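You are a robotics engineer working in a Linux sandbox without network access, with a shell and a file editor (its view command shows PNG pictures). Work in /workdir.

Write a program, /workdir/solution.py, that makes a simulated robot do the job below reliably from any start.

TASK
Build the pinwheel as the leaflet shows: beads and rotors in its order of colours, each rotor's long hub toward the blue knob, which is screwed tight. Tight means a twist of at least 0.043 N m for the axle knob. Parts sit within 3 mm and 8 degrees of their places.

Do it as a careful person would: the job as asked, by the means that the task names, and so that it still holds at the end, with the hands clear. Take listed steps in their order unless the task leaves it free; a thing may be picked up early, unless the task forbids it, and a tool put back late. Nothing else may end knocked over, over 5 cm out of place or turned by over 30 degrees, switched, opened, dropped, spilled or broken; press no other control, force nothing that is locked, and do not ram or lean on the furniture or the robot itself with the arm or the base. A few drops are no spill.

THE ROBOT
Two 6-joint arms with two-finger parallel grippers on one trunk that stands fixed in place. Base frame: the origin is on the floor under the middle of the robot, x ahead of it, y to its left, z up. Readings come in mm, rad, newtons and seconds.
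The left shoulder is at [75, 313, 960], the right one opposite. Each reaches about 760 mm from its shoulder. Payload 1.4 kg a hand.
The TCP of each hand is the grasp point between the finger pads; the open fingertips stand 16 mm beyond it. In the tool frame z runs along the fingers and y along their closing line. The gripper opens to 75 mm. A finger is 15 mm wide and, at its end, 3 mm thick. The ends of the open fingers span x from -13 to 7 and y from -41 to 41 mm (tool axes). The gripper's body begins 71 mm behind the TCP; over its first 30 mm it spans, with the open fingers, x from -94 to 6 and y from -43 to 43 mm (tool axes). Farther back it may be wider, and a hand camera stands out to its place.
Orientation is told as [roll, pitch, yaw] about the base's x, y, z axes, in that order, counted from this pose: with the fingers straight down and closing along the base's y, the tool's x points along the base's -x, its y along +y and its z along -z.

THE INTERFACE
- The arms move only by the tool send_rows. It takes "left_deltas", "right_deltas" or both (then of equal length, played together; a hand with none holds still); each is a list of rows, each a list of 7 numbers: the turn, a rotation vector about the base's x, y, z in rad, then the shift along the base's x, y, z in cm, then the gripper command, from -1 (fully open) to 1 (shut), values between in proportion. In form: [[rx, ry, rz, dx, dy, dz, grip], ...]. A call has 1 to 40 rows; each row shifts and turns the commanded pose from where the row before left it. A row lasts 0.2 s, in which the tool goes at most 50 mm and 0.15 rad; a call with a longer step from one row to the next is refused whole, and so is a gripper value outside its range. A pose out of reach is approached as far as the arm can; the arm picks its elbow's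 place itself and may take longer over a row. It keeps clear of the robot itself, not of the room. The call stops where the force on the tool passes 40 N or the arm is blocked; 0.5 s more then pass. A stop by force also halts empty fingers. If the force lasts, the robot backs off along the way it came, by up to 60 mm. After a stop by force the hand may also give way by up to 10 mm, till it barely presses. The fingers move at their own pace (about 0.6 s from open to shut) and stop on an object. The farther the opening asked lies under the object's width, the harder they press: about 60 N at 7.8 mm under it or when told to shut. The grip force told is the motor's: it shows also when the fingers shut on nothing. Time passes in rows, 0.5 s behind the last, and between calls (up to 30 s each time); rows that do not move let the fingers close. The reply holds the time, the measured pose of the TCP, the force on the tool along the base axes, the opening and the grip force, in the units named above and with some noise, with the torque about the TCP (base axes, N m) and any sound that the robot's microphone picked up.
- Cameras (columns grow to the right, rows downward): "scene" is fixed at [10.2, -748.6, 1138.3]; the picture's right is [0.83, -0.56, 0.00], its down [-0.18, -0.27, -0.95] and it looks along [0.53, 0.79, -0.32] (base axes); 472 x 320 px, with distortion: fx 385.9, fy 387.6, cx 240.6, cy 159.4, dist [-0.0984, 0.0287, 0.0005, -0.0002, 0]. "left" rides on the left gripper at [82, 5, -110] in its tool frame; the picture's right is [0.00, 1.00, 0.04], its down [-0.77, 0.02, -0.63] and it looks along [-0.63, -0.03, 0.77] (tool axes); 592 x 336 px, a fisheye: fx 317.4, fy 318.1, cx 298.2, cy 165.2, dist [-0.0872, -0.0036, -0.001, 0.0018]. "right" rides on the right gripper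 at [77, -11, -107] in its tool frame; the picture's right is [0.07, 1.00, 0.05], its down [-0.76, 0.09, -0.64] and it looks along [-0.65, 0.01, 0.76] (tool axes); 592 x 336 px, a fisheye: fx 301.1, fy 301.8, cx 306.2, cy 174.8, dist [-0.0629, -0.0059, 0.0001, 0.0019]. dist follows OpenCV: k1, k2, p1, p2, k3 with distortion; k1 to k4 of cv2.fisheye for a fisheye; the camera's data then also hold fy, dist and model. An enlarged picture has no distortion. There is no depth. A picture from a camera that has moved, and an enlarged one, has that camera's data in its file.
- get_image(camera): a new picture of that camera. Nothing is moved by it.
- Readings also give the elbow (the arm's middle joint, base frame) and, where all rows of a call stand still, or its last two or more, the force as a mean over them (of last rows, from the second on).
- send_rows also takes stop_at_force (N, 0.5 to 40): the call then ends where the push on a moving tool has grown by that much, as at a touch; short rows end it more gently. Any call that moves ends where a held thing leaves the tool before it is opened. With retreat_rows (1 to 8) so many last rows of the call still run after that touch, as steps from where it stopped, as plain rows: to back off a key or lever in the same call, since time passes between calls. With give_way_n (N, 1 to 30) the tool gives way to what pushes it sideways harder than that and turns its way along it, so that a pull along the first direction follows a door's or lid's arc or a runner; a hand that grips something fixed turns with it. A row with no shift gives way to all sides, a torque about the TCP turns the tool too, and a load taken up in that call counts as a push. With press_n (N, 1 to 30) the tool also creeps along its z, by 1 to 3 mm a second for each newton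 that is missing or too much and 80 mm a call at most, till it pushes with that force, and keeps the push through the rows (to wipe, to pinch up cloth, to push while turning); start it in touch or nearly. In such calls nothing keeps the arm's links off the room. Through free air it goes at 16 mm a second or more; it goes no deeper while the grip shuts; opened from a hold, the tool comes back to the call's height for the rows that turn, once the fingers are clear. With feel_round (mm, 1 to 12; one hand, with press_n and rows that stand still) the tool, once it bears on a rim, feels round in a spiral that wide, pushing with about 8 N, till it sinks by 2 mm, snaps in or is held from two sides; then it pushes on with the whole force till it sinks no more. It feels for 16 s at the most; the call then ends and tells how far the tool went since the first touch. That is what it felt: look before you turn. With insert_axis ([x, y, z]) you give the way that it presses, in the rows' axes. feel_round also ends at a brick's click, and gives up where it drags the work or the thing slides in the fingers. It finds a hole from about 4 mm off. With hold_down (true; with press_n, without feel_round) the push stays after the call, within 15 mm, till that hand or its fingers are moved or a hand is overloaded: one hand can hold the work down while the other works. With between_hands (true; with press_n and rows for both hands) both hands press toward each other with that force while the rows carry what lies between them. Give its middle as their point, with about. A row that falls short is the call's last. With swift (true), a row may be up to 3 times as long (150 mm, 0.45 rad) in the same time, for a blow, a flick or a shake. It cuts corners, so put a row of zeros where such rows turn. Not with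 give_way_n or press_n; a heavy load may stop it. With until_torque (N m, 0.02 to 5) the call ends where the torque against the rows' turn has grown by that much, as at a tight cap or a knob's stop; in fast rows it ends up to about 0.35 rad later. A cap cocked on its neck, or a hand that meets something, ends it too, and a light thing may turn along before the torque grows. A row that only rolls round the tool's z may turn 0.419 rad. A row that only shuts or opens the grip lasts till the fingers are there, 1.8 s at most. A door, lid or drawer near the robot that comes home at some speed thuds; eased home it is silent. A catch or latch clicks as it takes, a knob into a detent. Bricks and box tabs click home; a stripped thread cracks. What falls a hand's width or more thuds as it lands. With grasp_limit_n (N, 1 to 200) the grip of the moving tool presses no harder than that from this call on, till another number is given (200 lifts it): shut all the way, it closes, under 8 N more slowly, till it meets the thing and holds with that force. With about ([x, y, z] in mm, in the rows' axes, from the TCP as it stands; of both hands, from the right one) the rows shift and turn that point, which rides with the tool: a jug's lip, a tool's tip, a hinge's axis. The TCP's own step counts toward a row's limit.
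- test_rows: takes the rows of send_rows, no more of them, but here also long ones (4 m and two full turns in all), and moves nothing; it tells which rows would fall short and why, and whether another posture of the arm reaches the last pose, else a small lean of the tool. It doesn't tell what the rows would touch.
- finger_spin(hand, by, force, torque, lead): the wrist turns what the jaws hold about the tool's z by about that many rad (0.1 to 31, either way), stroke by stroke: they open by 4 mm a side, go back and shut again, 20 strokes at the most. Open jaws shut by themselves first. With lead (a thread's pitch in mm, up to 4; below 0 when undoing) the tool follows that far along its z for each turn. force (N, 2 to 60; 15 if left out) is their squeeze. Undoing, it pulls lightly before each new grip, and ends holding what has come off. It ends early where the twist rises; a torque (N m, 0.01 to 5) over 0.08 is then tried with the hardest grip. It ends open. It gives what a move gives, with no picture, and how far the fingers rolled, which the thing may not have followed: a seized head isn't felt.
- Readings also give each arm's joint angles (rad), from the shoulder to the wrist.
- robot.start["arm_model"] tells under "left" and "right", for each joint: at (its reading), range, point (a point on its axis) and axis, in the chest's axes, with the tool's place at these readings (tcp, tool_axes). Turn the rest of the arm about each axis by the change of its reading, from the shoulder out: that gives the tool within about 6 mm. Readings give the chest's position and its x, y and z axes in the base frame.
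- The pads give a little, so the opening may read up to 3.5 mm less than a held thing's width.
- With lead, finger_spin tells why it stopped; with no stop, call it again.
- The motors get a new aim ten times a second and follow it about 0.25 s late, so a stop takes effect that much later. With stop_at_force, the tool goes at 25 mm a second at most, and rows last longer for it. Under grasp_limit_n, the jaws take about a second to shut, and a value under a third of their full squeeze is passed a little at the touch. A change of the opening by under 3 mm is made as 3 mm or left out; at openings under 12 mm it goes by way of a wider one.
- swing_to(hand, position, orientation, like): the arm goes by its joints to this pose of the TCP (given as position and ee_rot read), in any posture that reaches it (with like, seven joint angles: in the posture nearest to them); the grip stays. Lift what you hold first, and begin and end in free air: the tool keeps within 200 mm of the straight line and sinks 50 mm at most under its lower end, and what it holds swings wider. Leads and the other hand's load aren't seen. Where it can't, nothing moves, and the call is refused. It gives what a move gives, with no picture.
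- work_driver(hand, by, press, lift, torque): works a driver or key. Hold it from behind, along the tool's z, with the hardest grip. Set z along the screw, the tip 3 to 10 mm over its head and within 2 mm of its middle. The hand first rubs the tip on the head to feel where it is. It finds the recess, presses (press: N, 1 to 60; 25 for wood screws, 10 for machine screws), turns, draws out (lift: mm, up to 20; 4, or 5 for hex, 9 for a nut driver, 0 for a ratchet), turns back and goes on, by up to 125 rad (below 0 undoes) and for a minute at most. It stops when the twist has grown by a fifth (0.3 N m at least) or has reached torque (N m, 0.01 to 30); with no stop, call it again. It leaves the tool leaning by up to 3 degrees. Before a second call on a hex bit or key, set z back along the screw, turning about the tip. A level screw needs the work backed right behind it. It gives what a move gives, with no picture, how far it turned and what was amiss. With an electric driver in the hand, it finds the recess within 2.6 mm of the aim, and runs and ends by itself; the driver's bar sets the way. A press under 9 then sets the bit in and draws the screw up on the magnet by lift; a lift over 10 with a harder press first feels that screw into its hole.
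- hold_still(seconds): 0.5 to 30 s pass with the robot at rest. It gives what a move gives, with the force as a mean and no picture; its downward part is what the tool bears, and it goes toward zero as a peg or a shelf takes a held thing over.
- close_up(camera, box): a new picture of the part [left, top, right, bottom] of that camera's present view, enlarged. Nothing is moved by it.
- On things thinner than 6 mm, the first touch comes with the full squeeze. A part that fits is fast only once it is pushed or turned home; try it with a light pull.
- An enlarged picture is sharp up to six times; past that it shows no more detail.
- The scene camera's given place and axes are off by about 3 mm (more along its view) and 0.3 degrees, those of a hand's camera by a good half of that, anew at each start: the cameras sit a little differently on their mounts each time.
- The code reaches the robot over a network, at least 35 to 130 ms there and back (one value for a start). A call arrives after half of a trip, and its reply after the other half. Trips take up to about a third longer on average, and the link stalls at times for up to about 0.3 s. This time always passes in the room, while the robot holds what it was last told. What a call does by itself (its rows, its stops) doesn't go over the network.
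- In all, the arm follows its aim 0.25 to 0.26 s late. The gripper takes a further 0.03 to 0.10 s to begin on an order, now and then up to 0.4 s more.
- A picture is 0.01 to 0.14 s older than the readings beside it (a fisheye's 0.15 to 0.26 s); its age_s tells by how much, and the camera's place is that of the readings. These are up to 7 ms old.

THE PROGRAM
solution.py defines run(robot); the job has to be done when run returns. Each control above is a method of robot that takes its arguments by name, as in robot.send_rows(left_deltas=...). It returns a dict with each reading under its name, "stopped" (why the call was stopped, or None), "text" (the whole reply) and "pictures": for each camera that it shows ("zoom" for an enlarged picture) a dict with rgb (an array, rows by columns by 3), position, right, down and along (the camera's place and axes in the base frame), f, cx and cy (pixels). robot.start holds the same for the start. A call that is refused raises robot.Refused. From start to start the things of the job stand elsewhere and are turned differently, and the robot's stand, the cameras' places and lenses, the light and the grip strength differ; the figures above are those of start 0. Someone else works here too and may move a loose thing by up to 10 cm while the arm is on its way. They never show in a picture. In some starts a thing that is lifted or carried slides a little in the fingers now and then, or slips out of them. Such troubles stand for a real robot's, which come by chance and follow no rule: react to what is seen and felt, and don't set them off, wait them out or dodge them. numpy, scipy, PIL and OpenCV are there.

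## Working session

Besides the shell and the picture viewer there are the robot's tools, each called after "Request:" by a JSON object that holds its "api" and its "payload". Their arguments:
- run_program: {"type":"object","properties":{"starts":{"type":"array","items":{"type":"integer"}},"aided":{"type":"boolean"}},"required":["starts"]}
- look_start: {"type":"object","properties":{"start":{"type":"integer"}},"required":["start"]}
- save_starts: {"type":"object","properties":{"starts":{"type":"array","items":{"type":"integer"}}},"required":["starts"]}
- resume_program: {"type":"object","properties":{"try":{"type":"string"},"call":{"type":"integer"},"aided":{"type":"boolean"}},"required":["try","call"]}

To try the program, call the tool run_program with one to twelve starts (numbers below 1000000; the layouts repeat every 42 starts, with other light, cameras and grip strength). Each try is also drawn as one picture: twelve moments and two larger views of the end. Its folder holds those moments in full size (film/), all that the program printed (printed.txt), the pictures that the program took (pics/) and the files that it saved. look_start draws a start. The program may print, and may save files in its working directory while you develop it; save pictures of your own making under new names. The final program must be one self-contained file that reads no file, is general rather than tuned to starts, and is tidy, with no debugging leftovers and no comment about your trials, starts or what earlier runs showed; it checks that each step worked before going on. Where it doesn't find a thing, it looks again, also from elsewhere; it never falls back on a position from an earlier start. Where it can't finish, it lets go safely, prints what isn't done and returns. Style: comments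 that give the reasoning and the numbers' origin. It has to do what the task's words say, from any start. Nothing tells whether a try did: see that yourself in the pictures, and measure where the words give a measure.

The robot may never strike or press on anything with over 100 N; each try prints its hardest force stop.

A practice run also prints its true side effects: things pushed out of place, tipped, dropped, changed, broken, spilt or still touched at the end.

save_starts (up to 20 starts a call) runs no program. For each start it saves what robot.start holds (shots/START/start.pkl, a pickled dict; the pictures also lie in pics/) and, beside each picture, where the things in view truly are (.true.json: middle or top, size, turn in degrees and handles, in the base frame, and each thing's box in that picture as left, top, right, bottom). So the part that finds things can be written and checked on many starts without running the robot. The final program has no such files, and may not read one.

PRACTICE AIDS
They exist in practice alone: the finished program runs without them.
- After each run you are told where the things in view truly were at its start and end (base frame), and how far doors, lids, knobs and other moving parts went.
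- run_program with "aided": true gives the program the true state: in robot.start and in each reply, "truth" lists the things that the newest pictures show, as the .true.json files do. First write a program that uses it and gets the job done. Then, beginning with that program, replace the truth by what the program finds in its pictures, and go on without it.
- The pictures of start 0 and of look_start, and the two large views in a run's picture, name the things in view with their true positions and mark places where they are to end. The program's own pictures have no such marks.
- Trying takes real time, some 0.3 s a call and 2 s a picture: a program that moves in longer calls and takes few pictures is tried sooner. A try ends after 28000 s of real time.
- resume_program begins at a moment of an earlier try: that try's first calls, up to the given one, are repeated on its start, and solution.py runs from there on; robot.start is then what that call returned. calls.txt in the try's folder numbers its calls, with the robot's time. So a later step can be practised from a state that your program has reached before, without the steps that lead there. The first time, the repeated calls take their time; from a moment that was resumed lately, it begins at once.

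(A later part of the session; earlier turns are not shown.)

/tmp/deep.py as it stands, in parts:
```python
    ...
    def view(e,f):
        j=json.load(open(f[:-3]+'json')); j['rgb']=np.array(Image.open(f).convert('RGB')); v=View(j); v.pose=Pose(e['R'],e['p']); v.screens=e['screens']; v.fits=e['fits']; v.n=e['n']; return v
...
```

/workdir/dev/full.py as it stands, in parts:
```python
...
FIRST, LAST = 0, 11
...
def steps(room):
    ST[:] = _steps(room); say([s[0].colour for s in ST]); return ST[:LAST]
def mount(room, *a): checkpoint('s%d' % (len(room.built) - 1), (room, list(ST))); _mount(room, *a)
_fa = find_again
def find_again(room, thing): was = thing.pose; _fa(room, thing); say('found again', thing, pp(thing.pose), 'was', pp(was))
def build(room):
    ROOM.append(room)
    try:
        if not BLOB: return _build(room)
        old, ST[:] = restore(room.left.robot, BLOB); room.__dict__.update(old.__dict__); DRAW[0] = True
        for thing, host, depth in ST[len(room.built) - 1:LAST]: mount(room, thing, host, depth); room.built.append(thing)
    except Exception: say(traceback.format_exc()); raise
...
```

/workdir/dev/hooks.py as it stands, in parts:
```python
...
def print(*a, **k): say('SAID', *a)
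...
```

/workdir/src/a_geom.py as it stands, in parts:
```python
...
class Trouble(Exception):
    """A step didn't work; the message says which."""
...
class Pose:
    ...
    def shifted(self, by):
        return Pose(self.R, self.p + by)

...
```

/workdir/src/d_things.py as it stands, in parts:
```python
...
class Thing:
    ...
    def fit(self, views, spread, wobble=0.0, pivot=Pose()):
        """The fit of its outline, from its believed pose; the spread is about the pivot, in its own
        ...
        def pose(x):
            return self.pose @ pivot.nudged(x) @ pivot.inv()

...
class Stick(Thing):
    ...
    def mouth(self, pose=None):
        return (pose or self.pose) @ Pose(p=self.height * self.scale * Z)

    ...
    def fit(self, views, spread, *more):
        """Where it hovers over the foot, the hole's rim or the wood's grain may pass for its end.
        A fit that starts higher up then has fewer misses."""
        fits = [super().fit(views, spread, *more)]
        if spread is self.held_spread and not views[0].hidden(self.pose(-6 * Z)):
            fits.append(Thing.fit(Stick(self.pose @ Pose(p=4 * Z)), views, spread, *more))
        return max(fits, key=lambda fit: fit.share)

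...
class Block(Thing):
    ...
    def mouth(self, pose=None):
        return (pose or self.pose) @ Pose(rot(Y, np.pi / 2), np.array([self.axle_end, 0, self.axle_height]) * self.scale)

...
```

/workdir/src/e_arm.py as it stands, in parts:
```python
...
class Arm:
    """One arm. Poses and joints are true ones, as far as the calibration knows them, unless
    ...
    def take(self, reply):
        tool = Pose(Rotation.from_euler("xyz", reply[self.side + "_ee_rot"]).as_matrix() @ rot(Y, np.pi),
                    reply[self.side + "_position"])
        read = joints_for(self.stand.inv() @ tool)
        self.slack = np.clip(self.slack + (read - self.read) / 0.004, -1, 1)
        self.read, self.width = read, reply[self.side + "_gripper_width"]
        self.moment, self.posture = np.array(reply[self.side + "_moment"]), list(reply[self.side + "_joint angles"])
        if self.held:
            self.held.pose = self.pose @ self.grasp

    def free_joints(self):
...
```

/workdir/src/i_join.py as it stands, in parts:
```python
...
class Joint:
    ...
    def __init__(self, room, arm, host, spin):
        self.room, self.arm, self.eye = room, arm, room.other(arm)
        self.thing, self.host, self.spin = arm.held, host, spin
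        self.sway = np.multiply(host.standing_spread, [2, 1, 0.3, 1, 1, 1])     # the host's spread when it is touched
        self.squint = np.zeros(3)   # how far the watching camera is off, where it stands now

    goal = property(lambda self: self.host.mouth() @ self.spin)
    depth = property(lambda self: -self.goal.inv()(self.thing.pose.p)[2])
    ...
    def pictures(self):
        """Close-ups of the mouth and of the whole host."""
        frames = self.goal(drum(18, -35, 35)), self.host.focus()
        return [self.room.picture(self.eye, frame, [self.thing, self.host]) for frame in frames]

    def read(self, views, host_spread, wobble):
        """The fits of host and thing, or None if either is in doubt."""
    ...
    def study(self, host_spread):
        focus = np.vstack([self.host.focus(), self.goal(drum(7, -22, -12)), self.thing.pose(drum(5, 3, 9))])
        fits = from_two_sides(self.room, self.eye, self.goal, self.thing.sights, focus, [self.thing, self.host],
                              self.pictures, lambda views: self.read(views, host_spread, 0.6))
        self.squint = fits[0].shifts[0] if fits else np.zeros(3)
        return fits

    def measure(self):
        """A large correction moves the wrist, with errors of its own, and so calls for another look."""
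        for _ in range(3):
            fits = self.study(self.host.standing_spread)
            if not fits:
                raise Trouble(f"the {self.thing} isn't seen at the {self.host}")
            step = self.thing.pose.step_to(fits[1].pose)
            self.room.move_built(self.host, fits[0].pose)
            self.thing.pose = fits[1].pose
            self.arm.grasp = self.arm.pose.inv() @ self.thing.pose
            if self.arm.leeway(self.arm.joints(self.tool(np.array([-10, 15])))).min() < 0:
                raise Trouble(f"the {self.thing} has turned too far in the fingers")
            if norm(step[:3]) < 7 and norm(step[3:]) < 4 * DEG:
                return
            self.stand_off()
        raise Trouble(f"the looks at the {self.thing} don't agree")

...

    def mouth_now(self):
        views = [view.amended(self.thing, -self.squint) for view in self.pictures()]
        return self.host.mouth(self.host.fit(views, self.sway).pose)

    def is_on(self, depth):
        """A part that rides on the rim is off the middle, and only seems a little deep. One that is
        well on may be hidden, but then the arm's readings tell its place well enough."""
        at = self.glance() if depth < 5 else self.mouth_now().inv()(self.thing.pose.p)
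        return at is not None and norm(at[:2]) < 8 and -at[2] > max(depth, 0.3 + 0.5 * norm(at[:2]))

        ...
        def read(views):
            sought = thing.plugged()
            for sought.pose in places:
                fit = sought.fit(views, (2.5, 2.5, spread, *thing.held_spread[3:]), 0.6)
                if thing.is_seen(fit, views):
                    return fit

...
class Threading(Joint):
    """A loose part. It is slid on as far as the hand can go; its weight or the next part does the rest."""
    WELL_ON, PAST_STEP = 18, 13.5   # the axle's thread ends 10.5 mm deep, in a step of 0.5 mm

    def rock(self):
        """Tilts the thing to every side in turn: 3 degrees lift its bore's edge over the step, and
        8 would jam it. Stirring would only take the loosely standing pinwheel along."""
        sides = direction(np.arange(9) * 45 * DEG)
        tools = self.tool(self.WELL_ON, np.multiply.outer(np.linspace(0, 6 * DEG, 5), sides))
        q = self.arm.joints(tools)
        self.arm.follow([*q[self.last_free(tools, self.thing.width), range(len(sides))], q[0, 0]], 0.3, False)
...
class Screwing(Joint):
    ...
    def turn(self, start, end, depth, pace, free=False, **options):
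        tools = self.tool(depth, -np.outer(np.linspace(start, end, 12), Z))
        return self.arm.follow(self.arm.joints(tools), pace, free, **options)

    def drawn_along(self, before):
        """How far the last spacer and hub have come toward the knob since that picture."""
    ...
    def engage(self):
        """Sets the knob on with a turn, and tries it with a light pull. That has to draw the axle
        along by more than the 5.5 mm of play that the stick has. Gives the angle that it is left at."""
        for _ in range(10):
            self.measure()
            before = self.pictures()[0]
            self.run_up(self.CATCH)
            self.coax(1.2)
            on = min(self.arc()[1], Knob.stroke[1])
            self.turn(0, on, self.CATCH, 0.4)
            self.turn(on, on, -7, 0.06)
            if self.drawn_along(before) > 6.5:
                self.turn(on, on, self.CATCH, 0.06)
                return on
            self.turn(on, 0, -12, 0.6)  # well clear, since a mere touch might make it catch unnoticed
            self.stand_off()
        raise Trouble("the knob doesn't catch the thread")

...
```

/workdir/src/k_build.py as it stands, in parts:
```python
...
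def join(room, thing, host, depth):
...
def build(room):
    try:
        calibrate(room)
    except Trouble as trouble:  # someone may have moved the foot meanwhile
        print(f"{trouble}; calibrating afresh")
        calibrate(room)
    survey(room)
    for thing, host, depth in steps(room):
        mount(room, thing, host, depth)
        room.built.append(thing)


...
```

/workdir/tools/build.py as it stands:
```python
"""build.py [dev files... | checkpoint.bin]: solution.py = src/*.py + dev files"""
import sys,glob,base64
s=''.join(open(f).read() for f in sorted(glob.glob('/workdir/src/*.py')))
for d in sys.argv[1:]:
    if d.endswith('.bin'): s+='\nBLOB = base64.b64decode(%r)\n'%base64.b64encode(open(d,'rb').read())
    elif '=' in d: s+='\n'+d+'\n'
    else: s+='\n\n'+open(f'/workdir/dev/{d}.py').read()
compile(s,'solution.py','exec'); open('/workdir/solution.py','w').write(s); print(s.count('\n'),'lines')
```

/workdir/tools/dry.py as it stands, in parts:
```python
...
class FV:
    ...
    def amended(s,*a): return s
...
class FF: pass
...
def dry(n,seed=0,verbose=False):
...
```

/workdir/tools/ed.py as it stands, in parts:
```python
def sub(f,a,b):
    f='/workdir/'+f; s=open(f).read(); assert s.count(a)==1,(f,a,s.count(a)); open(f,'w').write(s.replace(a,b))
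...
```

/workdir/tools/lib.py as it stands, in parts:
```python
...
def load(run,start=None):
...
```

```bash
cd /workdir; grep -n "heard\|thud" dev/hooks.py | cut -c1-300; cd runs; for d in 05[3-8]_start*; do awk -v d=$d '/CHECKPOINT/{s=$NF} /heard/{print d, s, $0}' $d/log.txt; done | cut -c1-200; sed -n '/CHECKPOINT s10/,$p' 058_start223/log.txt | cut -c1-160 | head -30; sed -n '/CHECKPOINT s9/,$p' 058_start219/log.txt | cut -c1-160 | head -40
```

```text
053_start91 s10 [830 1802] TEXT heard: thud, thud, thud
054_start91  [835 1804] TEXT heard: thud
058_start219 s9 [735 1575] TEXT heard: thud
058_start223 s10 [638 1377] TEXT heard: thud
058_start225 s7 [464  972] TEXT heard: thud
[591 1276] CHECKPOINT s10
[600 1297] picked blue knob right [-6.4 -0.  19.8] [ 0.6  0.  -0.8] w 23.4 25.2 cost 1.6
[614 1331] picked blue knob left [ 5.2  0.  19.9] [-0.4 -0.  -0.9] w 23.4 25.2 cost 2.8
[622 1350]   measured host [ 0.3 -0.1 -0.4] [0.1 0.2 0.1] grasp [0.9 1.  0.3] [-0.2  0.5 -0.1]
[632 1359]   glance [ 0.4  2.3 -2.1] believed [ 0.4 -1.2 -3.5]
[636 1370]   drawn 4.5
[638 1377] TEXT heard: thud
[653 1402]   measured host [-1.9  0.2  1.3] [-1.1  1.   0.9] grasp [ 0.1 -1.  -0.5] [ 0.1 -0.5  0. ]
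[664 1412]   glance [ 1.1  1.6 -4.8] believed [ 0.4 -1.1 -3.2]
[668 1424]   drawn 7.0
[674 1452]   stroke -55 58 d 3.5 M 112 w 23.7
[678 1470] STOPPED stopped in row 22 (left hand): the torque grew by the amount asked; the com
[678 1470]   stroke -55 31 d 3.8 M -102 w 23.8
[679 1472]   stroke 31 41 d 3.8 M 89 w 23.7
[682 1478]   stroke 31 41 d 3.8 M 50 w 38.6
[682 1478]   resistance 38 at 31 d 3.8
[685 1493]   stroke -55 55 d 4.1 M 87 w 24.2
[689 1511]   stroke -55 55 d 4.4 M 58 w 23.7
[693 1529]   stroke -55 55 d 4.7 M 116 w 23.9
[697 1546]   stroke -55 55 d 5.0 M 119 w 23.7
[701 1564]   stroke -55 55 d 5.3 M 84 w 23.9
[705 1582]   stroke -55 55 d 5.6 M 98 w 23.7
[709 1601]   stroke -55 55 d 5.9 M 133 w 23.7
[713 1620]   stroke -55 55 d 6.2 M 118 w 23.9
[717 1639]   stroke -55 55 d 6.5 M 120 w 23.5
[721 1657]   stroke -55 55 d 6.8 M 73 w 23.9
[725 1676]   stroke -55 55 d 7.1 M 83 w 23.5
[729 1696]   stroke -55 56 d 7.4 M 107 w 23.9
[730 1699]   stroke 56 66 d 7.4 M 113 w 23.9
[733 1705]   stroke 56 67 d 7.4 M 138 w 39.1
[677 1462] CHECKPOINT s9
[685 1482] picked yellow spacer left [ 3.6  0.  17.5] [ 0.  0. -1.] w 14.0 15.9 cost 2.1
[704 1525] picked yellow spacer right [ 5.9  0.  18.6] [-0.5 -0.  -0.8] w 14.8 15.9 cost 4.3
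[720 1552]   measured host [ 0.3 -1.2 -0.5] [ 0.2 -0.5  0.3] grasp [-3.1  2.2 -2.7] [ 0.3 -2.   0.2]
[729 1563]   glance [-1.5 -0.3 -2.8] believed [ 1.2  0.9 -4.7]
[732 1566]   deep [ -5.9  -1.8 -14. ] believed [  0.6  -0.3 -18.1]
[735 1575] TEXT heard: thud
[757 1631] SAID the yellow spacer isn't seen on the brown block; starting that step afresh
[773 1673] find yellow spacer False 6 [632.   -4.9 740.2]
[791 1715] find yellow spacer False 4 [ 854.  -448.9  740.2]
[808 1755] find yellow spacer False 2 [392.  -18.9 740.2]
[808 1755] Traceback (most recent call last):
  File "solution.py", line 2208, in mount
    return join(room, thing, host, depth * Thing.scale)
  File "solution.py", line 2200, in join
    if not kind(room, arm, host, spins[cost.argmin()]).complete(depth):
           ~~~~~~~~~~~~~~~~~~~~~~~~~~~~~~~~~~~~~~~~~~~~~~~~~~~~^^^^^^^
  File "solution.py", line 1830, in complete
    return self.leave(depth)
           ~~~~~~~~~~^^^^^^^
  File "solution.py", line 1863, in leave
    seen = self.inspect(depth if drops else left_at, 5)
  File "solution.py", line 2376, in ins
    def ins(s, depth, within): r = _in(s, depth, within); say('  inspected', s.thing, r, s.goal.inv()(s.thing.pose.p), 'want %.1f' % depth); return r
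                                   ~~~^^^^^^^^^^^^^^^^^^
  File "solution.py", line 1815, in inspect
    raise Lost(f"the {thing} isn't seen on the {self.host}")
<run_path>.Lost: the yellow spacer isn't seen on the brown block

During handling of the above exception, another exception occurred:

Traceback (most recent call last):
  File "solution.py", line 2423, in build
    if not BLOB: return _build(room)
                        ~~~~~~^^^^^^
  File "solution.py", line 2250, in build
    mount(room, thing, host, depth)
    ~~~~~^^^^^^^^^^^^^^^^^^^^^^^^^^
  File "solution.py", line 2417, in mount
    def mount(room, *a): checkpoint('s%d' % (len(room.built) - 1), (room, list(ST))); _mount(room, *a)
```

```bash
cd /workdir; cat src/f_room.py; sed -n 1,95p src/e_arm.py | grep -n "class\|def \|FELL" 
```

```text
# ---------------------------------------------------------------- keeping clear

class Room:
    """The two arms and all that is known to stand round them."""

    def __init__(self, robot):
        self.left, self.right = self.arms = Arm(robot, "left"), Arm(robot, "right")
        self.unknown = []   # space in which things may be that we don't know of
        self.table = 0.0    # its height
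        self.things = []
        self.built = []     # those of the things that make up the pinwheel so far

    def other(self, arm):
        return self.left if arm is self.right else self.right

    def holder(self):
        return next((arm for arm in self.arms if arm.held), None)

    def move_built(self, part, pose):
        """Gives a part of the pinwheel its new pose; the parts that came after it go along."""
        move, part.pose = pose @ part.pose.inv(), pose
        for thing in self.built[self.built.index(part) + 1:]:
            thing.pose = move @ thing.pose

    def frame(self):
        """The robot's own beam, mast and shoulders, as the cameras show them."""
        middle = (self.left.stand.p + self.right.stand.p) / 2
        return ([hull(middle + corners((-160, -450, -900), (102, 450, -62))), hull(middle + corners((-190, -60, -70), (-72, 60, 800)))]
                + [hull(arm.base(drum(55, -65, 80))) for arm in self.arms])

    def all(self, kind):
        return [thing for thing in self.things if isinstance(thing, kind)]

    def floor(self, points):
        """The height of the table or tray under the points."""
        return self.table + Tray.floor * np.any([tray.holds(points) for tray in self.all(Tray)], 0)

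    def layer(self, height):
        """The table and all that is up to so high over it, as a solid."""
        return hull(corners((150, -2000, -50), (2000, 2000, self.table + height)))

    def elbow_room(self, arm):
        """How far from the robot's middle its side is surely free of walls. The table reaches at
        least 580 mm to either side of the foot, and a little beyond whatever lies on it."""
        return max((arm.outward * t.pose.p[1] + (580 if isinstance(t, Foot) else 90) for t in self.things), default=600)

    def solids(self, without=()):
        walls = [hull(corners((-900, self.elbow_room(arm), 0), (2000, 2000, 2000)) * [1, arm.outward, 1]) for arm in self.arms]
        # The table is put a little low, so that fingertips right over it still count as clear.
        return self.frame() + walls + [self.layer(-7)] + [s for t in self.things if t not in without for s in t.solids()]

    def gauge(self, arm, without=(), width=None):
        """A function that tells how clear the arm is at given joints. With a width, it is for
        close work with the fingers that far apart; without, it is for travel as things are now,
        and also minds the load, the other arm and the space kept free for the unknown."""
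        travel, other = width is None, self.other(arm)
        solids = Solids(self.solids((arm.held, *without)) + (self.unknown if travel else []))
        theirs, their_radii = other.balls(other.q, other.width)
        load = outline_points(arm.held, arm.grasp) if travel and arm.held else None

        def clearance(q):
            balls, radii = arm.balls(q, arm.width if travel else width, load)
            gap = solids.distance(balls)
            if travel:
                apart = in_chunks(lambda some: (cdist(some, theirs) - their_radii).min(1), 2000, balls.reshape(-1, 3))
                gap = np.minimum(gap, apart.reshape(gap.shape))
            return (gap - radii).min(-1)
        return clearance

    def route(self, arm, goal, margin):
        """Joints to pass on the way to the goal: straight, or by postures drawn at random. Near
        ends that lie in tight places the margin is let down to what those have."""
        clearance, start = self.gauge(arm), arm.q
        ends = np.array([start, goal])
        at_ends, end_places = clearance(ends), arm.tool(ends).p
        if arm.leeway(goal) < 0 or at_ends[1] < -8:
            raise NoWay(f"the {arm.side} arm can't take that pose")

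        def clear(a, b):
            a, b = np.broadcast_arrays(a, b)
            left = np.arange(len(a))
            for shares in ([0.5], [0.1, 0.25, 0.75, 0.9], np.linspace(0.01, 0.99, int(norm(b - a).max() / 0.04) + 2)):
                if len(left):
                    q = (a[left, None] + np.reshape(shares, (-1, 1)) * (b - a)[left, None]).reshape(-1, 6)
                    need = (np.minimum(0.7 * at_ends, at_ends - 2) + 0.1 * norm(arm.tool(q).p[:, None] - end_places)).min(1)
                    left = left[(clearance(q) > np.minimum(need, 0.8 * margin)).reshape(len(left), -1).all(1)]
                    left = left if len(shares) == 1 else left[:30]
            return left

        def length(path):
            return norm(np.diff(path, axis=0)).sum()

        if len(clear([start], [goal])):
            return [goal]
        out, back = trees = [[start]], [[goal]]     # clear paths from either end
        for via in arm.trail[::-1]:                 # the way that it came in by may be the only way out
            out += [out[-1] + [via] for _ in clear(out[-1][-1:], [via])]
        for wide in (0.25, 0.4, 0.7, 0.3, 0.7, 0.5, 0.7):
            vias = start + np.clip(RANDOM.uniform(-0.3, 1.3, (400, 1)), 0, 1) * (goal - start)
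            vias += wide * RANDOM.normal([0, -0.6, -0.4, 0, 0, 0], [0.6, 0.7, 0.7, 1, 0.7, 0.7], vias.shape)
            vias = vias[(clearance(vias) > margin) & (arm.leeway(vias) > 0.05)]
            vias = vias[np.argsort(norm(vias - start) + norm(vias - goal))]
            for tree in trees if len(vias) else ():
                tips = np.array([path[-1] for path in tree])
                nearest = (cdist(vias, tips) + [length(path) / 2 for path in tree]).argmin(1)
                tree += [tree[nearest[i]] + [vias[i]] for i in clear(tips[nearest], vias)]
            pairs = sorted(itertools.product(out, back), key=lambda two: norm(two[0][-1] - two[1][-1]))[:900]
            pairs.sort(key=lambda two: length(two[0] + two[1][::-1]))
            for i in clear([a[-1] for a, _ in pairs], [b[-1] for _, b in pairs]):
                return pairs[i][0][1:] + pairs[i][1][::-1]
        raise NoWay(f"no clear way for the {arm.side} arm")

    def go(self, arm, goal, margin=20):
        """Rows fall short where the robot finds the arm too near itself. A step into the open frees it."""
        for _ in range(4):
            if np.abs(goal - arm.q).max() < 0.03:
                return
            path = self.route(arm, goal, margin)
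            arm.trail = arm.trail[-10:] + path
            stopped = arm.follow(path, 0.8 if arm.held else 1.0)
            if stopped != FELL_SHORT:
                break
            there, steps = np.abs(goal - arm.q).max() < 0.05, RANDOM.normal(arm.q, 0.015, (300, 6))
            arm.follow(steps[self.gauge(arm)(steps).argmax()], 0.4)
            if there:
                return
        if stopped:
            raise (NoWay if stopped == FELL_SHORT else Trouble)(f"the {arm.side} arm was stopped: {stopped}")

    def rest(self):
        """The arm that is nearer to its rest goes first, and so makes way for the other."""
        for arm in sorted(self.arms, key=lambda arm: abs(arm.q[0] - arm.rest[0])):
            self.go(arm, arm.rest)

    def make_way(self, arm):
        """This arm may have narrowed the gap that the other one came through."""
        other = self.other(arm)
        if self.go_to_first(other, [other.rest]) is None:
            if not arm.held:
                self.go_to_first(arm, [arm.rest], 10)
            self.go(other, other.rest, 7)

    def go_to_first(self, arm, goals, margin=20):
        """To the first of a few goals that there is a way to; tells which, or None."""
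        for i, goal in enumerate(goals[:4]):
            try:
                self.go(arm, goal, margin)
                return i
            except NoWay:
                continue

    def viewpoints(self, arm, points, ways, distances, without=()):
        """Joints at which the arm's camera sees all the points from those ways and distances,
        with the indices of the ways that they belong to."""
        n, middle = len(ways), (points.min(0) + points.max(0)) / 2
        # The fingers fill the lower half of the picture, so the points go into the upper one.
        spot = unit(np.c_[RANDOM.uniform(-0.45, 0.45, n), RANDOM.uniform(-0.4, 0.05, n), np.ones(n)])
        camera = Pose(rot(ways, RANDOM.uniform(-np.pi, np.pi, n)) @ turn_onto(spot, -ways), middle + ways * distances[:, None])
        q = arm.joints(camera @ arm.mount.inv())
        i = np.flatnonzero((arm.leeway(q) > 0.06) & (q[:, 2] > 55 * DEG))
        i = i[arm.sees(camera[i].inv()(points), 12).all(1)]
        other = self.other(arm)
        i = i[~Solids(self.solids(without) + other.bulk()).hide(camera.p[i, None], points).any(1)]
        return q[i], i

    def look_from(self, arm, points, way, cone, distance, without=(), margin=20):
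        """Takes the camera to where it sees the points from about this way and distance, if it can.
        It strays by up to three times the cone's angle, and goes farther off, where it has to."""
        n = 8000
        stray, farther = 3 * RANDOM.uniform(size=n) ** 1.5, RANDOM.uniform(size=n) ** 2
        ways = turned(rot(unit(np.cross(way, RANDOM.normal(size=(n, 3)))), cone * stray), unit(way))
        q, i = self.viewpoints(arm, points, ways, distance * (1 + 1.5 * farther), without)
        q = q[np.argsort(0.6 * norm(q - arm.q) + stray[i] ** 2 + 3 * farther[i])[:600]]
        return len(q) > 0 and self.go_to_first(arm, q[self.gauge(arm)(q) > margin], margin) is not None

    def picture(self, arm, around=None, without=(), margin=6):
        view, other = arm.picture(around, margin), self.other(arm)
        view.screens += other.bulk() + [s for t in self.things if t not in without for s in t.solids()]
        return view


def outline_points(thing, pose):
    """A thing's corners, and points between them on its long sides."""
    points = thing.points(Pose())
    middle = points.mean(0)
    shares = np.linspace(1, 0, int(norm(points - middle).max() / 15) + 1, endpoint=False)
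    return pose(np.vstack([middle + share * (points - middle) for share in shares]))
24:FELL_SHORT = "it fell short"
27:def links(q):
36:def joints_for(tool):
52:def sag(q):
65:def rod(a, b, radius, n):
69:class Arm:
73:    def __init__(self, robot, side):
92:    def set_errors(self, errors):
```

```bash
cd /workdir; sed -n 1,30p src/a_geom.py; grep -n -A3 "^class Trouble\|^class Lost\|^class NoWay" src/*.py; sed -n 66,94p src/e_arm.py; grep -n -B1 -A12 "def follow_foot" src/*.py; sed -n 40,75p tools/dry.py
```

```text
import copy
import itertools
import time

import cv2
import numpy as np
from scipy import ndimage
from scipy.optimize import least_squares
from scipy.spatial import ConvexHull
from scipy.spatial.distance import cdist
from scipy.spatial.transform import Rotation

X, Y, Z = np.eye(3)
DEG = np.pi / 180
RANDOM = np.random.default_rng(0)


class Trouble(Exception):
    """A step didn't work; the message says which."""


class NoWay(Trouble):
    """The planners found nothing."""


class Lost(Trouble):
    """The part isn't where it was believed to be."""


# ---------------------------------------------------------------- geometry
src/a_geom.py:18:class Trouble(Exception):
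src/a_geom.py-19-    """A step didn't work; the message says which."""
src/a_geom.py-20-
src/a_geom.py-21-
src/a_geom.py:22:class NoWay(Trouble):
src/a_geom.py-23-    """The planners found nothing."""
src/a_geom.py-24-
src/a_geom.py-25-
src/a_geom.py:26:class Lost(Trouble):
src/a_geom.py-27-    """The part isn't where it was believed to be."""
src/a_geom.py-28-
src/a_geom.py-29-
    return np.c_[np.linspace(a, b, n), np.linspace(*np.broadcast_to(radius, 2), n)]


class Arm:
    """One arm. Poses and joints are true ones, as far as the calibration knows them, unless
    they are called read or aimed: those are in the robot's own, uncorrected terms."""

    def __init__(self, robot, side):
        start, model = robot.start, robot.start["arm_model"][side]
        chest = Pose(np.transpose(start["chest axes"]), start["chest position"])
        self.robot, self.side = robot, side
        self.stand = Pose(p=chest(model["point"][0]))
        self.outward = np.sign(self.stand.p[1])
        self.rest = np.array([0, 0, 1.5, 1.3, 0, 0])    # hand high over the table's edge
        self.lens = View(start["pictures"][side])
        tool = chest @ Pose(rot(rotvec(np.transpose(model["tool_axes"]))), model["tcp"])
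        self.told_mount = tool.inv() @ self.lens.told
        self.read = self.aim = joints_for(self.stand.inv() @ tool)
        self.slack = np.zeros(6)    # on which side of its play each gear lies, -1 to 1
        self.bias = np.zeros(6)     # what the motors lack on top of LAG
        self.load = np.zeros(6)     # the joints' torques in a push, N m
        self.opening = self.width = start[side + "_gripper_width"]
        self.held = self.grasp = None   # the thing in the fingers, and its pose in the tool's frame
        self.trail = []             # the last postures that it has passed
        self.set_errors(np.zeros(17))

    def set_errors(self, errors):
        self.base = self.stand.nudged(errors[:6])
        self.mount = self.told_mount.nudged(errors[6:12])
src/g_calibrate.py-153-
src/g_calibrate.py:154:def follow_foot(room):
src/g_calibrate.py-155-    """If the foot has been moved, all that is built has gone with it."""
src/g_calibrate.py-156-    foot = room.built[0]
src/g_calibrate.py-157-    for arm in room.arms:
src/g_calibrate.py-158-        room.make_way(arm)
src/g_calibrate.py-159-        if room.look_from(arm, foot.points(), direction(heading(arm.stand.p - foot.pose.p), 55 * DEG), 0.3, 330, room.built, 40):
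src/g_calibrate.py-160-            for _, pose in feet_in_sight(room, arm, room.table):
src/g_calibrate.py-161-                step = foot.pose.step_to(squared_with(pose, foot.pose)) * [1, 1, 0, 0, 0, 1]
src/g_calibrate.py-162-                return room.move_built(foot, foot.pose.stepped(step))
NEXT=[None]; _pick=pick
def pick(room,thing,a,b):
    NEXT[0]=thing; r=_pick(room,thing,a,b); LOG.append('%s%.1f'%(r[0].side[0],a.to(b))); return r
class FV:
    screens=[]
    def amended(s,*a): return s
def _picture(self,around=None,margin=6):
    v=FV(); v.screens=[]; v.pose=self.pose@self.mount; return v
Arm.picture=_picture
class FF: pass
def _fit(self,views,spread,wobble=0.0,**k):
    f=FF(); f.pose=self.pose; f.share=1; f.shares=[1]*len(views); f.shifts=[np.zeros(3)]*len(views); f.x=np.zeros(9); f.spread=np.zeros(9); f.views=views; return f
Stick.fit=Thing.fit=_fit; Stick.is_seen=Turned.is_seen=Thing.is_seen
def _engage(self):
    self.measure(); self.run_up(3); a=self.arc(); LOG.append('arc %d %d'%(a[0]/DEG,a[1]/DEG)); return 0.0
Screwing.engage=_engage
def steps_of(room):
    foot, stick, block, knob = (room.all(kind)[0] for kind in (Foot, Stick, Block, Knob))
    beads=room.all(Bead); rotors=sorted(room.all(Rotor),key=lambda r:-r.span); first,last=room.all(Spacer)
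    steps = [(stick, foot, STICK_DEPTH)]+[(bead, stick, Stick.height - STICK_DEPTH - i * Bead.height) for i, bead in enumerate(beads)]+[(block, stick, BLOCK_DEPTH)]
    depth = Block.shaft
    for thing in first, *rotors, last:
        steps += [(thing, block, depth)]; depth -= thing.height
    return steps + [(knob, block, KNOB_DEPTH)]
_r=Room.route
def _route(self,arm,goal,margin):
    try: return _r(self,arm,goal,margin)
    except NoWay:
        w=[f.name for f in traceback.extract_stack()][-5:-1]
        if 'go_to_first' in w: LOG.append('x')
        else: print('NOWAY',w,arm.side,(arm.q/DEG).round(),(goal/DEG).round(),self.gauge(arm)(np.array([arm.q,goal])).round(),'other',(self.other(arm).q/DEG).round())
        raise
Room.route=_route
def find_again(room,thing): LOG.append('AGAIN')
def feet_in_sight(*a): return []
def dry(n,seed=0,verbose=False):
```

```bash
cd /workdir; cat > /tmp/d3.py <<'E'
import pickle,numpy as np
np.set_printoptions(precision=2,suppress=True,linewidth=200)
O=pickle.load(open('/tmp/d1_0.pkl','rb'))+pickle.load(open('/tmp/d1_1.pkl','rb')); print(len(O))
for idx in ([0],[0,2,3],[0,3],[1,2,3],[0,1,2,3]):
    print(idx)
    for run,n,s,a,R in O:
        b=R[idx][R[idx][:,4].argmax()]
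        on=np.hypot(*b[:2])<8 and 14.5<-b[2]<-a[5]+6
        if (a[2]<-13.5)!=on: print('  ',run[:3],run[-3:],n,s,a[[0,1,2,5]],b[:5])
E
python /tmp/d3.py
```

```text
277
[0]
   056 170 586 8 [  1.8  -0.3 -10.6 -17.8] [  0.8   -0.87 -15.65   0.71   0.53]
   058 219 732 9 [ -5.9  -1.8 -14.  -18.1] [  6.53   1.3  -13.14   0.67   0.66]
   055 132 689 8 [ -0.6  -1.2 -17.6 -16.6] [ -0.3  -10.61 -16.34   0.87   0.71]
   056 179 466 6 [ -0.3  -1.3 -13.6 -17.7] [  0.38  -0.31 -13.33   0.69   0.57]
   058 225 460 7 [ -1.2  -2.6 -27.9 -17.1] [  0.88   3.04 -27.43   0.48   0.43]
[0, 2, 3]
   055 133 589 8 [ -0.2   2.5 -19.7 -18.4] [ 5.47 -3.93 -4.72  0.74  0.56]
   057 214 493 8 [  2.8  -0.4 -18.3 -18.1] [-1.46  0.13 -1.98  0.64  0.46]
   057 220 590 9 [ -0.6   1.1 -17.6 -17.9] [-3.44  4.69 -1.24  0.65  0.47]
   058 219 630 7 [ -0.9  -0.8 -18.3 -18.3] [ -0.44   1.93 -10.76   0.72   0.59]
   058 219 732 9 [ -5.9  -1.8 -14.  -18.1] [  6.53   1.3  -13.14   0.67   0.66]
   055 132 689 8 [ -0.6  -1.2 -17.6 -16.6] [ -0.3  -10.61 -16.34   0.87   0.71]
   056 179 466 6 [ -0.3  -1.3 -13.6 -17.7] [  0.17  -0.46 -13.26   0.71   0.58]
   058 225 460 7 [ -1.2  -2.6 -27.9 -17.1] [ 1.41  1.42 -2.22  0.68  0.53]
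   058 259 620 8 [ -1.    2.3 -19.5 -18. ] [-1.13  0.15 -0.71  0.68  0.47]
[0, 3]
   055 133 589 8 [ -0.2   2.5 -19.7 -18.4] [ 5.47 -3.93 -4.72  0.74  0.56]
   056 170 586 8 [  1.8  -0.3 -10.6 -17.8] [  0.8   -0.87 -15.65   0.71   0.53]
   057 214 493 8 [  2.8  -0.4 -18.3 -18.1] [-1.46  0.13 -1.98  0.64  0.46]
   057 220 590 9 [ -0.6   1.1 -17.6 -17.9] [-3.44  4.69 -1.24  0.65  0.47]
   058 219 732 9 [ -5.9  -1.8 -14.  -18.1] [  6.53   1.3  -13.14   0.67   0.66]
   055 132 689 8 [ -0.6  -1.2 -17.6 -16.6] [ -0.3  -10.61 -16.34   0.87   0.71]
   056 179 466 6 [ -0.3  -1.3 -13.6 -17.7] [  0.38  -0.31 -13.33   0.69   0.57]
   058 225 460 7 [ -1.2  -2.6 -27.9 -17.1] [ 1.41  1.42 -2.22  0.68  0.53]
   058 259 620 8 [ -1.    2.3 -19.5 -18. ] [-1.13  0.15 -0.71  0.68  0.47]
[1, 2, 3]
   055 133 589 8 [ -0.2   2.5 -19.7 -18.4] [ 5.47 -3.93 -4.72  0.74  0.56]
   057 214 493 8 [  2.8  -0.4 -18.3 -18.1] [-1.46  0.13 -1.98  0.64  0.46]
   057 220 590 9 [ -0.6   1.1 -17.6 -17.9] [-3.44  4.69 -1.24  0.65  0.47]
   058 219 630 7 [ -0.9  -0.8 -18.3 -18.3] [ -0.44   1.93 -10.76   0.72   0.59]
   058 219 732 9 [ -5.9  -1.8 -14.  -18.1] [  6.78   1.47 -13.14   0.67   0.66]
   055 132 689 8 [ -0.6  -1.2 -17.6 -16.6] [ -0.51  -8.28 -16.53   0.77   0.64]
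   056 179 466 6 [ -0.3  -1.3 -13.6 -17.7] [  0.17  -0.46 -13.26   0.71   0.58]
   058 225 460 7 [ -1.2  -2.6 -27.9 -17.1] [ 1.41  1.42 -2.22  0.68  0.53]
[0, 1, 2, 3]
   055 133 589 8 [ -0.2   2.5 -19.7 -18.4] [ 5.47 -3.93 -4.72  0.74  0.56]
   057 214 493 8 [  2.8  -0.4 -18.3 -18.1] [-1.46  0.13 -1.98  0.64  0.46]
   057 220 590 9 [ -0.6   1.1 -17.6 -17.9] [-3.44  4.69 -1.24  0.65  0.47]
   058 219 630 7 [ -0.9  -0.8 -18.3 -18.3] [ -0.44   1.93 -10.76   0.72   0.59]
   058 219 732 9 [ -5.9  -1.8 -14.  -18.1] [  6.78   1.47 -13.14   0.67   0.66]
   055 132 689 8 [ -0.6  -1.2 -17.6 -16.6] [ -0.3  -10.61 -16.34   0.87   0.71]
   056 179 466 6 [ -0.3  -1.3 -13.6 -17.7] [  0.17  -0.46 -13.26   0.71   0.58]
   058 225 460 7 [ -1.2  -2.6 -27.9 -17.1] [ 1.41  1.42 -2.22  0.68  0.53]
```

```bash
cd /workdir; cat > /tmp/e.py <<'E'
exec(open('/workdir/tools/ed.py').read())
f='src/i_join.py'
sub(f,'''    def mouth_now(self):
        views = [view.amended(self.thing, -self.squint) for view in self.pictures()]
        return self.host.mouth(self.host.fit(views, self.sway).pose)
''','''    def mouth_now(self):
        views = [view.amended(self.thing, -self.squint) for view in self.pictures()]
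        fits, pushed = [self.host.fit(views, self.sway)], copy.copy(self.host)
        if isinstance(pushed, Block):   # a part that sticks on the axle shoves and tilts the whole pinwheel
            for push in 8, 16:
                pushed.pose = self.host.pose.shifted(-push * self.goal.z)
                fits.append(pushed.fit(views, (2.5, 2, 1, 0.01, 0.03, 0.02)))
        return self.host.mouth(max(fits, key=lambda fit: fit.score).pose)
''')
sub(f,'''WELL_ON, PAST_STEP = 18, 13.5 ''','''WELL_ON, PAST_STEP = 18, 14.5 ''')
sub(f,'''        self.squint = np.zeros(3)   # how far the watching camera is off, where it stands now
''','''        self.squint = np.zeros(3)   # how far the watching camera is off, where it stands now
        self.thuds = Arm.thuds
''')
sub(f,'''            fits = self.study(self.host.standing_spread)
            if not fits:
''','''            fits = self.study(self.host.standing_spread)
            if Arm.thuds > self.thuds and isinstance(self.room.built[-1], (Spacer, Rotor)):
                raise Fallen(f"the {self.room.built[-1]} has fallen off the axle")
            if not fits:
''')
sub(f,'''            self.turn(on, on, -7, 0.06)
            if self.drawn_along(before) > 6.5:
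                self.turn(on, on, self.CATCH, 0.06)
                return on
            self.turn(on, 0, -12, 0.6)  # well clear, since a mere touch might make it catch unnoticed
''','''            for pull in 7, 11:
                self.turn(on, on, -pull, 0.06)
                if self.drawn_along(before) > 6.5:
                    self.turn(on, on, self.CATCH, 0.06)
                    return on
            self.turn(on, 0, -12, 0.6)  # well clear, since a mere touch might make it catch unnoticed
''')
sub('src/a_geom.py','''    """The part isn't where it was believed to be."""
''','''    """The part isn't where it was believed to be."""


class Fallen(Trouble):
    """The part that was fitted last has come off again."""
''')
f='src/e_arm.py'
sub(f,'''those are in the robot's own, uncorrected terms."""
''','''those are in the robot's own, uncorrected terms."""
    thuds = 0   # how often something has been heard to fall
''')
sub(f,'''        if self.held:
            self.held.pose = self.pose @ self.grasp
''','''        Arm.thuds += "thud" in reply["text"]
        if self.held:
            self.held.pose = self.pose @ self.grasp
''')
f='src/k_build.py'
sub(f,'''            return join(room, thing, host, depth * Thing.scale)
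''','''            join(room, thing, host, depth * Thing.scale)
            room.built.append(thing)
            return
''')
sub(f,'''            else:
                find_again(room, thing)
''','''            else:
                find_again(room, thing)
            if isinstance(trouble, Fallen):
                find_again(room, room.built.pop())
                return
''')
sub(f,'''    for thing, host, depth in steps(room):
        mount(room, thing, host, depth)
        room.built.append(thing)
''','''    plan = list(steps(room))
    for _ in range(2 * len(plan)):  # a part that falls off is due once more
        mount(room, *next(step for step in plan if step[0] not in room.built))
        if len(room.built) > len(plan):
            return
    raise Trouble("parts keep falling off")
''')
sub('dev/full.py','''        for thing, host, depth in ST[len(room.built) - 1:LAST]: mount(room, thing, host, depth); room.built.append(thing)''','''        while len(room.built) <= LAST: mount(room, *ST[len(room.built) - 1])''')
sub('tools/dry.py','f=FF(); f.pose=self.pose;','f=FF(); f.score=1; f.count=50; f.pose=self.pose;')
E
python /tmp/e.py; sed -n 75,100p tools/dry.py; grep -n "text" tools/dry.py; cat tools/dryall.sh
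```

```text
def dry(n,seed=0,verbose=False):
    RANDOM.bit_generator.state=np.random.default_rng(seed).bit_generator.state; room=layout(n,seed); LOG.clear(); t0=time.time()
    try:
        room.unknown=[room.layer(35)]
        for a in room.arms: a.rest[0]=a.outward * np.clip((room.elbow_room(a) - 420) / 330, 0, 0.3); a.read=a.aim=a.rest.copy()
        for thing,host,depth in steps_of(room):
            LOG.append('|'+str(thing).split()[1][:3])
            mount(room,thing,host,depth); room.built.append(thing)
            if isinstance(thing,Block): thing.pose=thing.pose.nudged(RANDOM.normal([0,0,0,0,3*DEG,0],[1.5,1.5,1,0,0.5*DEG,1*DEG]))
        room.rest(); r='ok'
    except Trouble as e:
        r='FAIL %s'%e
        if verbose: traceback.print_exc()
    print(n,seed,room.things[0].pose.p[:2].round(),r,'%ds'%(time.time()-t0),' '.join(LOG),flush=True); return room
if __name__=='__main__' and len(sys.argv)>1 and sys.argv[0].endswith('dry.py'):
    for a in sys.argv[1:]: dry(*map(int,a.split(':')))
export OMP_NUM_THREADS=1 OPENBLAS_NUM_THREADS=1
cd /workdir; s=$1
python tools/dry.py $(for i in 0 1 2 3 4 5 6 7 8 9; do echo $i:$s; done) > /tmp/a.txt 2>&1 & python tools/dry.py $(for i in 10 11 12 13 14 15 16 17 18 19; do echo $i:$s; done) > /tmp/b.txt 2>&1; wait; cat /tmp/a.txt /tmp/b.txt > /tmp/dry$s.txt
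```

```bash
cd /workdir; sed -i 's/mount(room,thing,host,depth); room.built.append(thing)/mount(room,thing,host,depth)/' tools/dry.py; python tools/build.py hooks full; timeout 560 bash tools/dryall.sh 0; cut -c1-60 /tmp/a.txt /tmp/b.txt
```

```text
2456 lines
0 0 [577.  -6.] ok 39s |sti l1.7 l1.8 |bea l4.4 |bea l4.4 |b
1 0 [411. -30.] ok 33s |sti l1.8 |bea l2.2 |bea l2.4 |bea l2
2 0 [418. -98.] ok 35s |sti r1.8 |bea l3.1 |bea l2.7 |bea r2
3 0 [527. -79.] ok 34s |sti r2.4 |bea l2.9 |bea l2.8 |bea l3
4 0 [524.  51.] ok 41s |sti l2.8 |bea l2.7 |bea l2.5 |bea l2
5 0 [485.  85.] ok 36s |sti l3.2 |bea l2.2 |bea l2.3 |bea l2
6 0 [ 553. -158.] ok 34s |sti r1.9 r1.7 |bea l1.6 r2.4 |bea 
7 0 [587. -46.] ok 35s |sti l3.4 |bea l4.8 |bea l4.2 |bea r3
8 0 [ 571. -159.] ok 44s |sti r1.8 r1.7 |bea r4.1 |bea l1.0 
9 0 [560. -10.] ok 36s |sti l2.3 |bea l3.5 |bea l3.3 |bea l3
10 0 [465. -66.] ok 39s |sti l1.8 |bea l3.0 |bea l2.6 |bea l
11 0 [ 475. -106.] ok 30s |sti l3.3 |bea l5.5 |bea l2.9 |bea
12 0 [ 379. -117.] ok 38s |sti r1.8 |bea r2.4 |bea l2.6 |bea
13 0 [459. -72.] ok 37s |sti l2.1 |bea l3.3 |bea l2.7 |bea l
14 0 [399. -72.] ok 30s |sti r1.6 |bea l2.3 |bea l2.3 |bea l
15 0 [ 451. -118.] ok 29s |sti r2.5 |bea l2.7 |bea l3.1 |bea
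16 0 [478.   0.] ok 32s |sti l1.6 |bea l2.3 |bea l2.3 |bea l
17 0 [503.  67.] ok 29s |sti l2.8 |bea l2.6 |bea l2.4 |bea l
18 0 [512.  55.] ok 34s |sti l2.2 |bea l2.3 |bea l3.1 |bea l
19 0 [461.  12.] ok 39s |sti l2.6 |bea l2.2 |bea l2.3 |bea l
```

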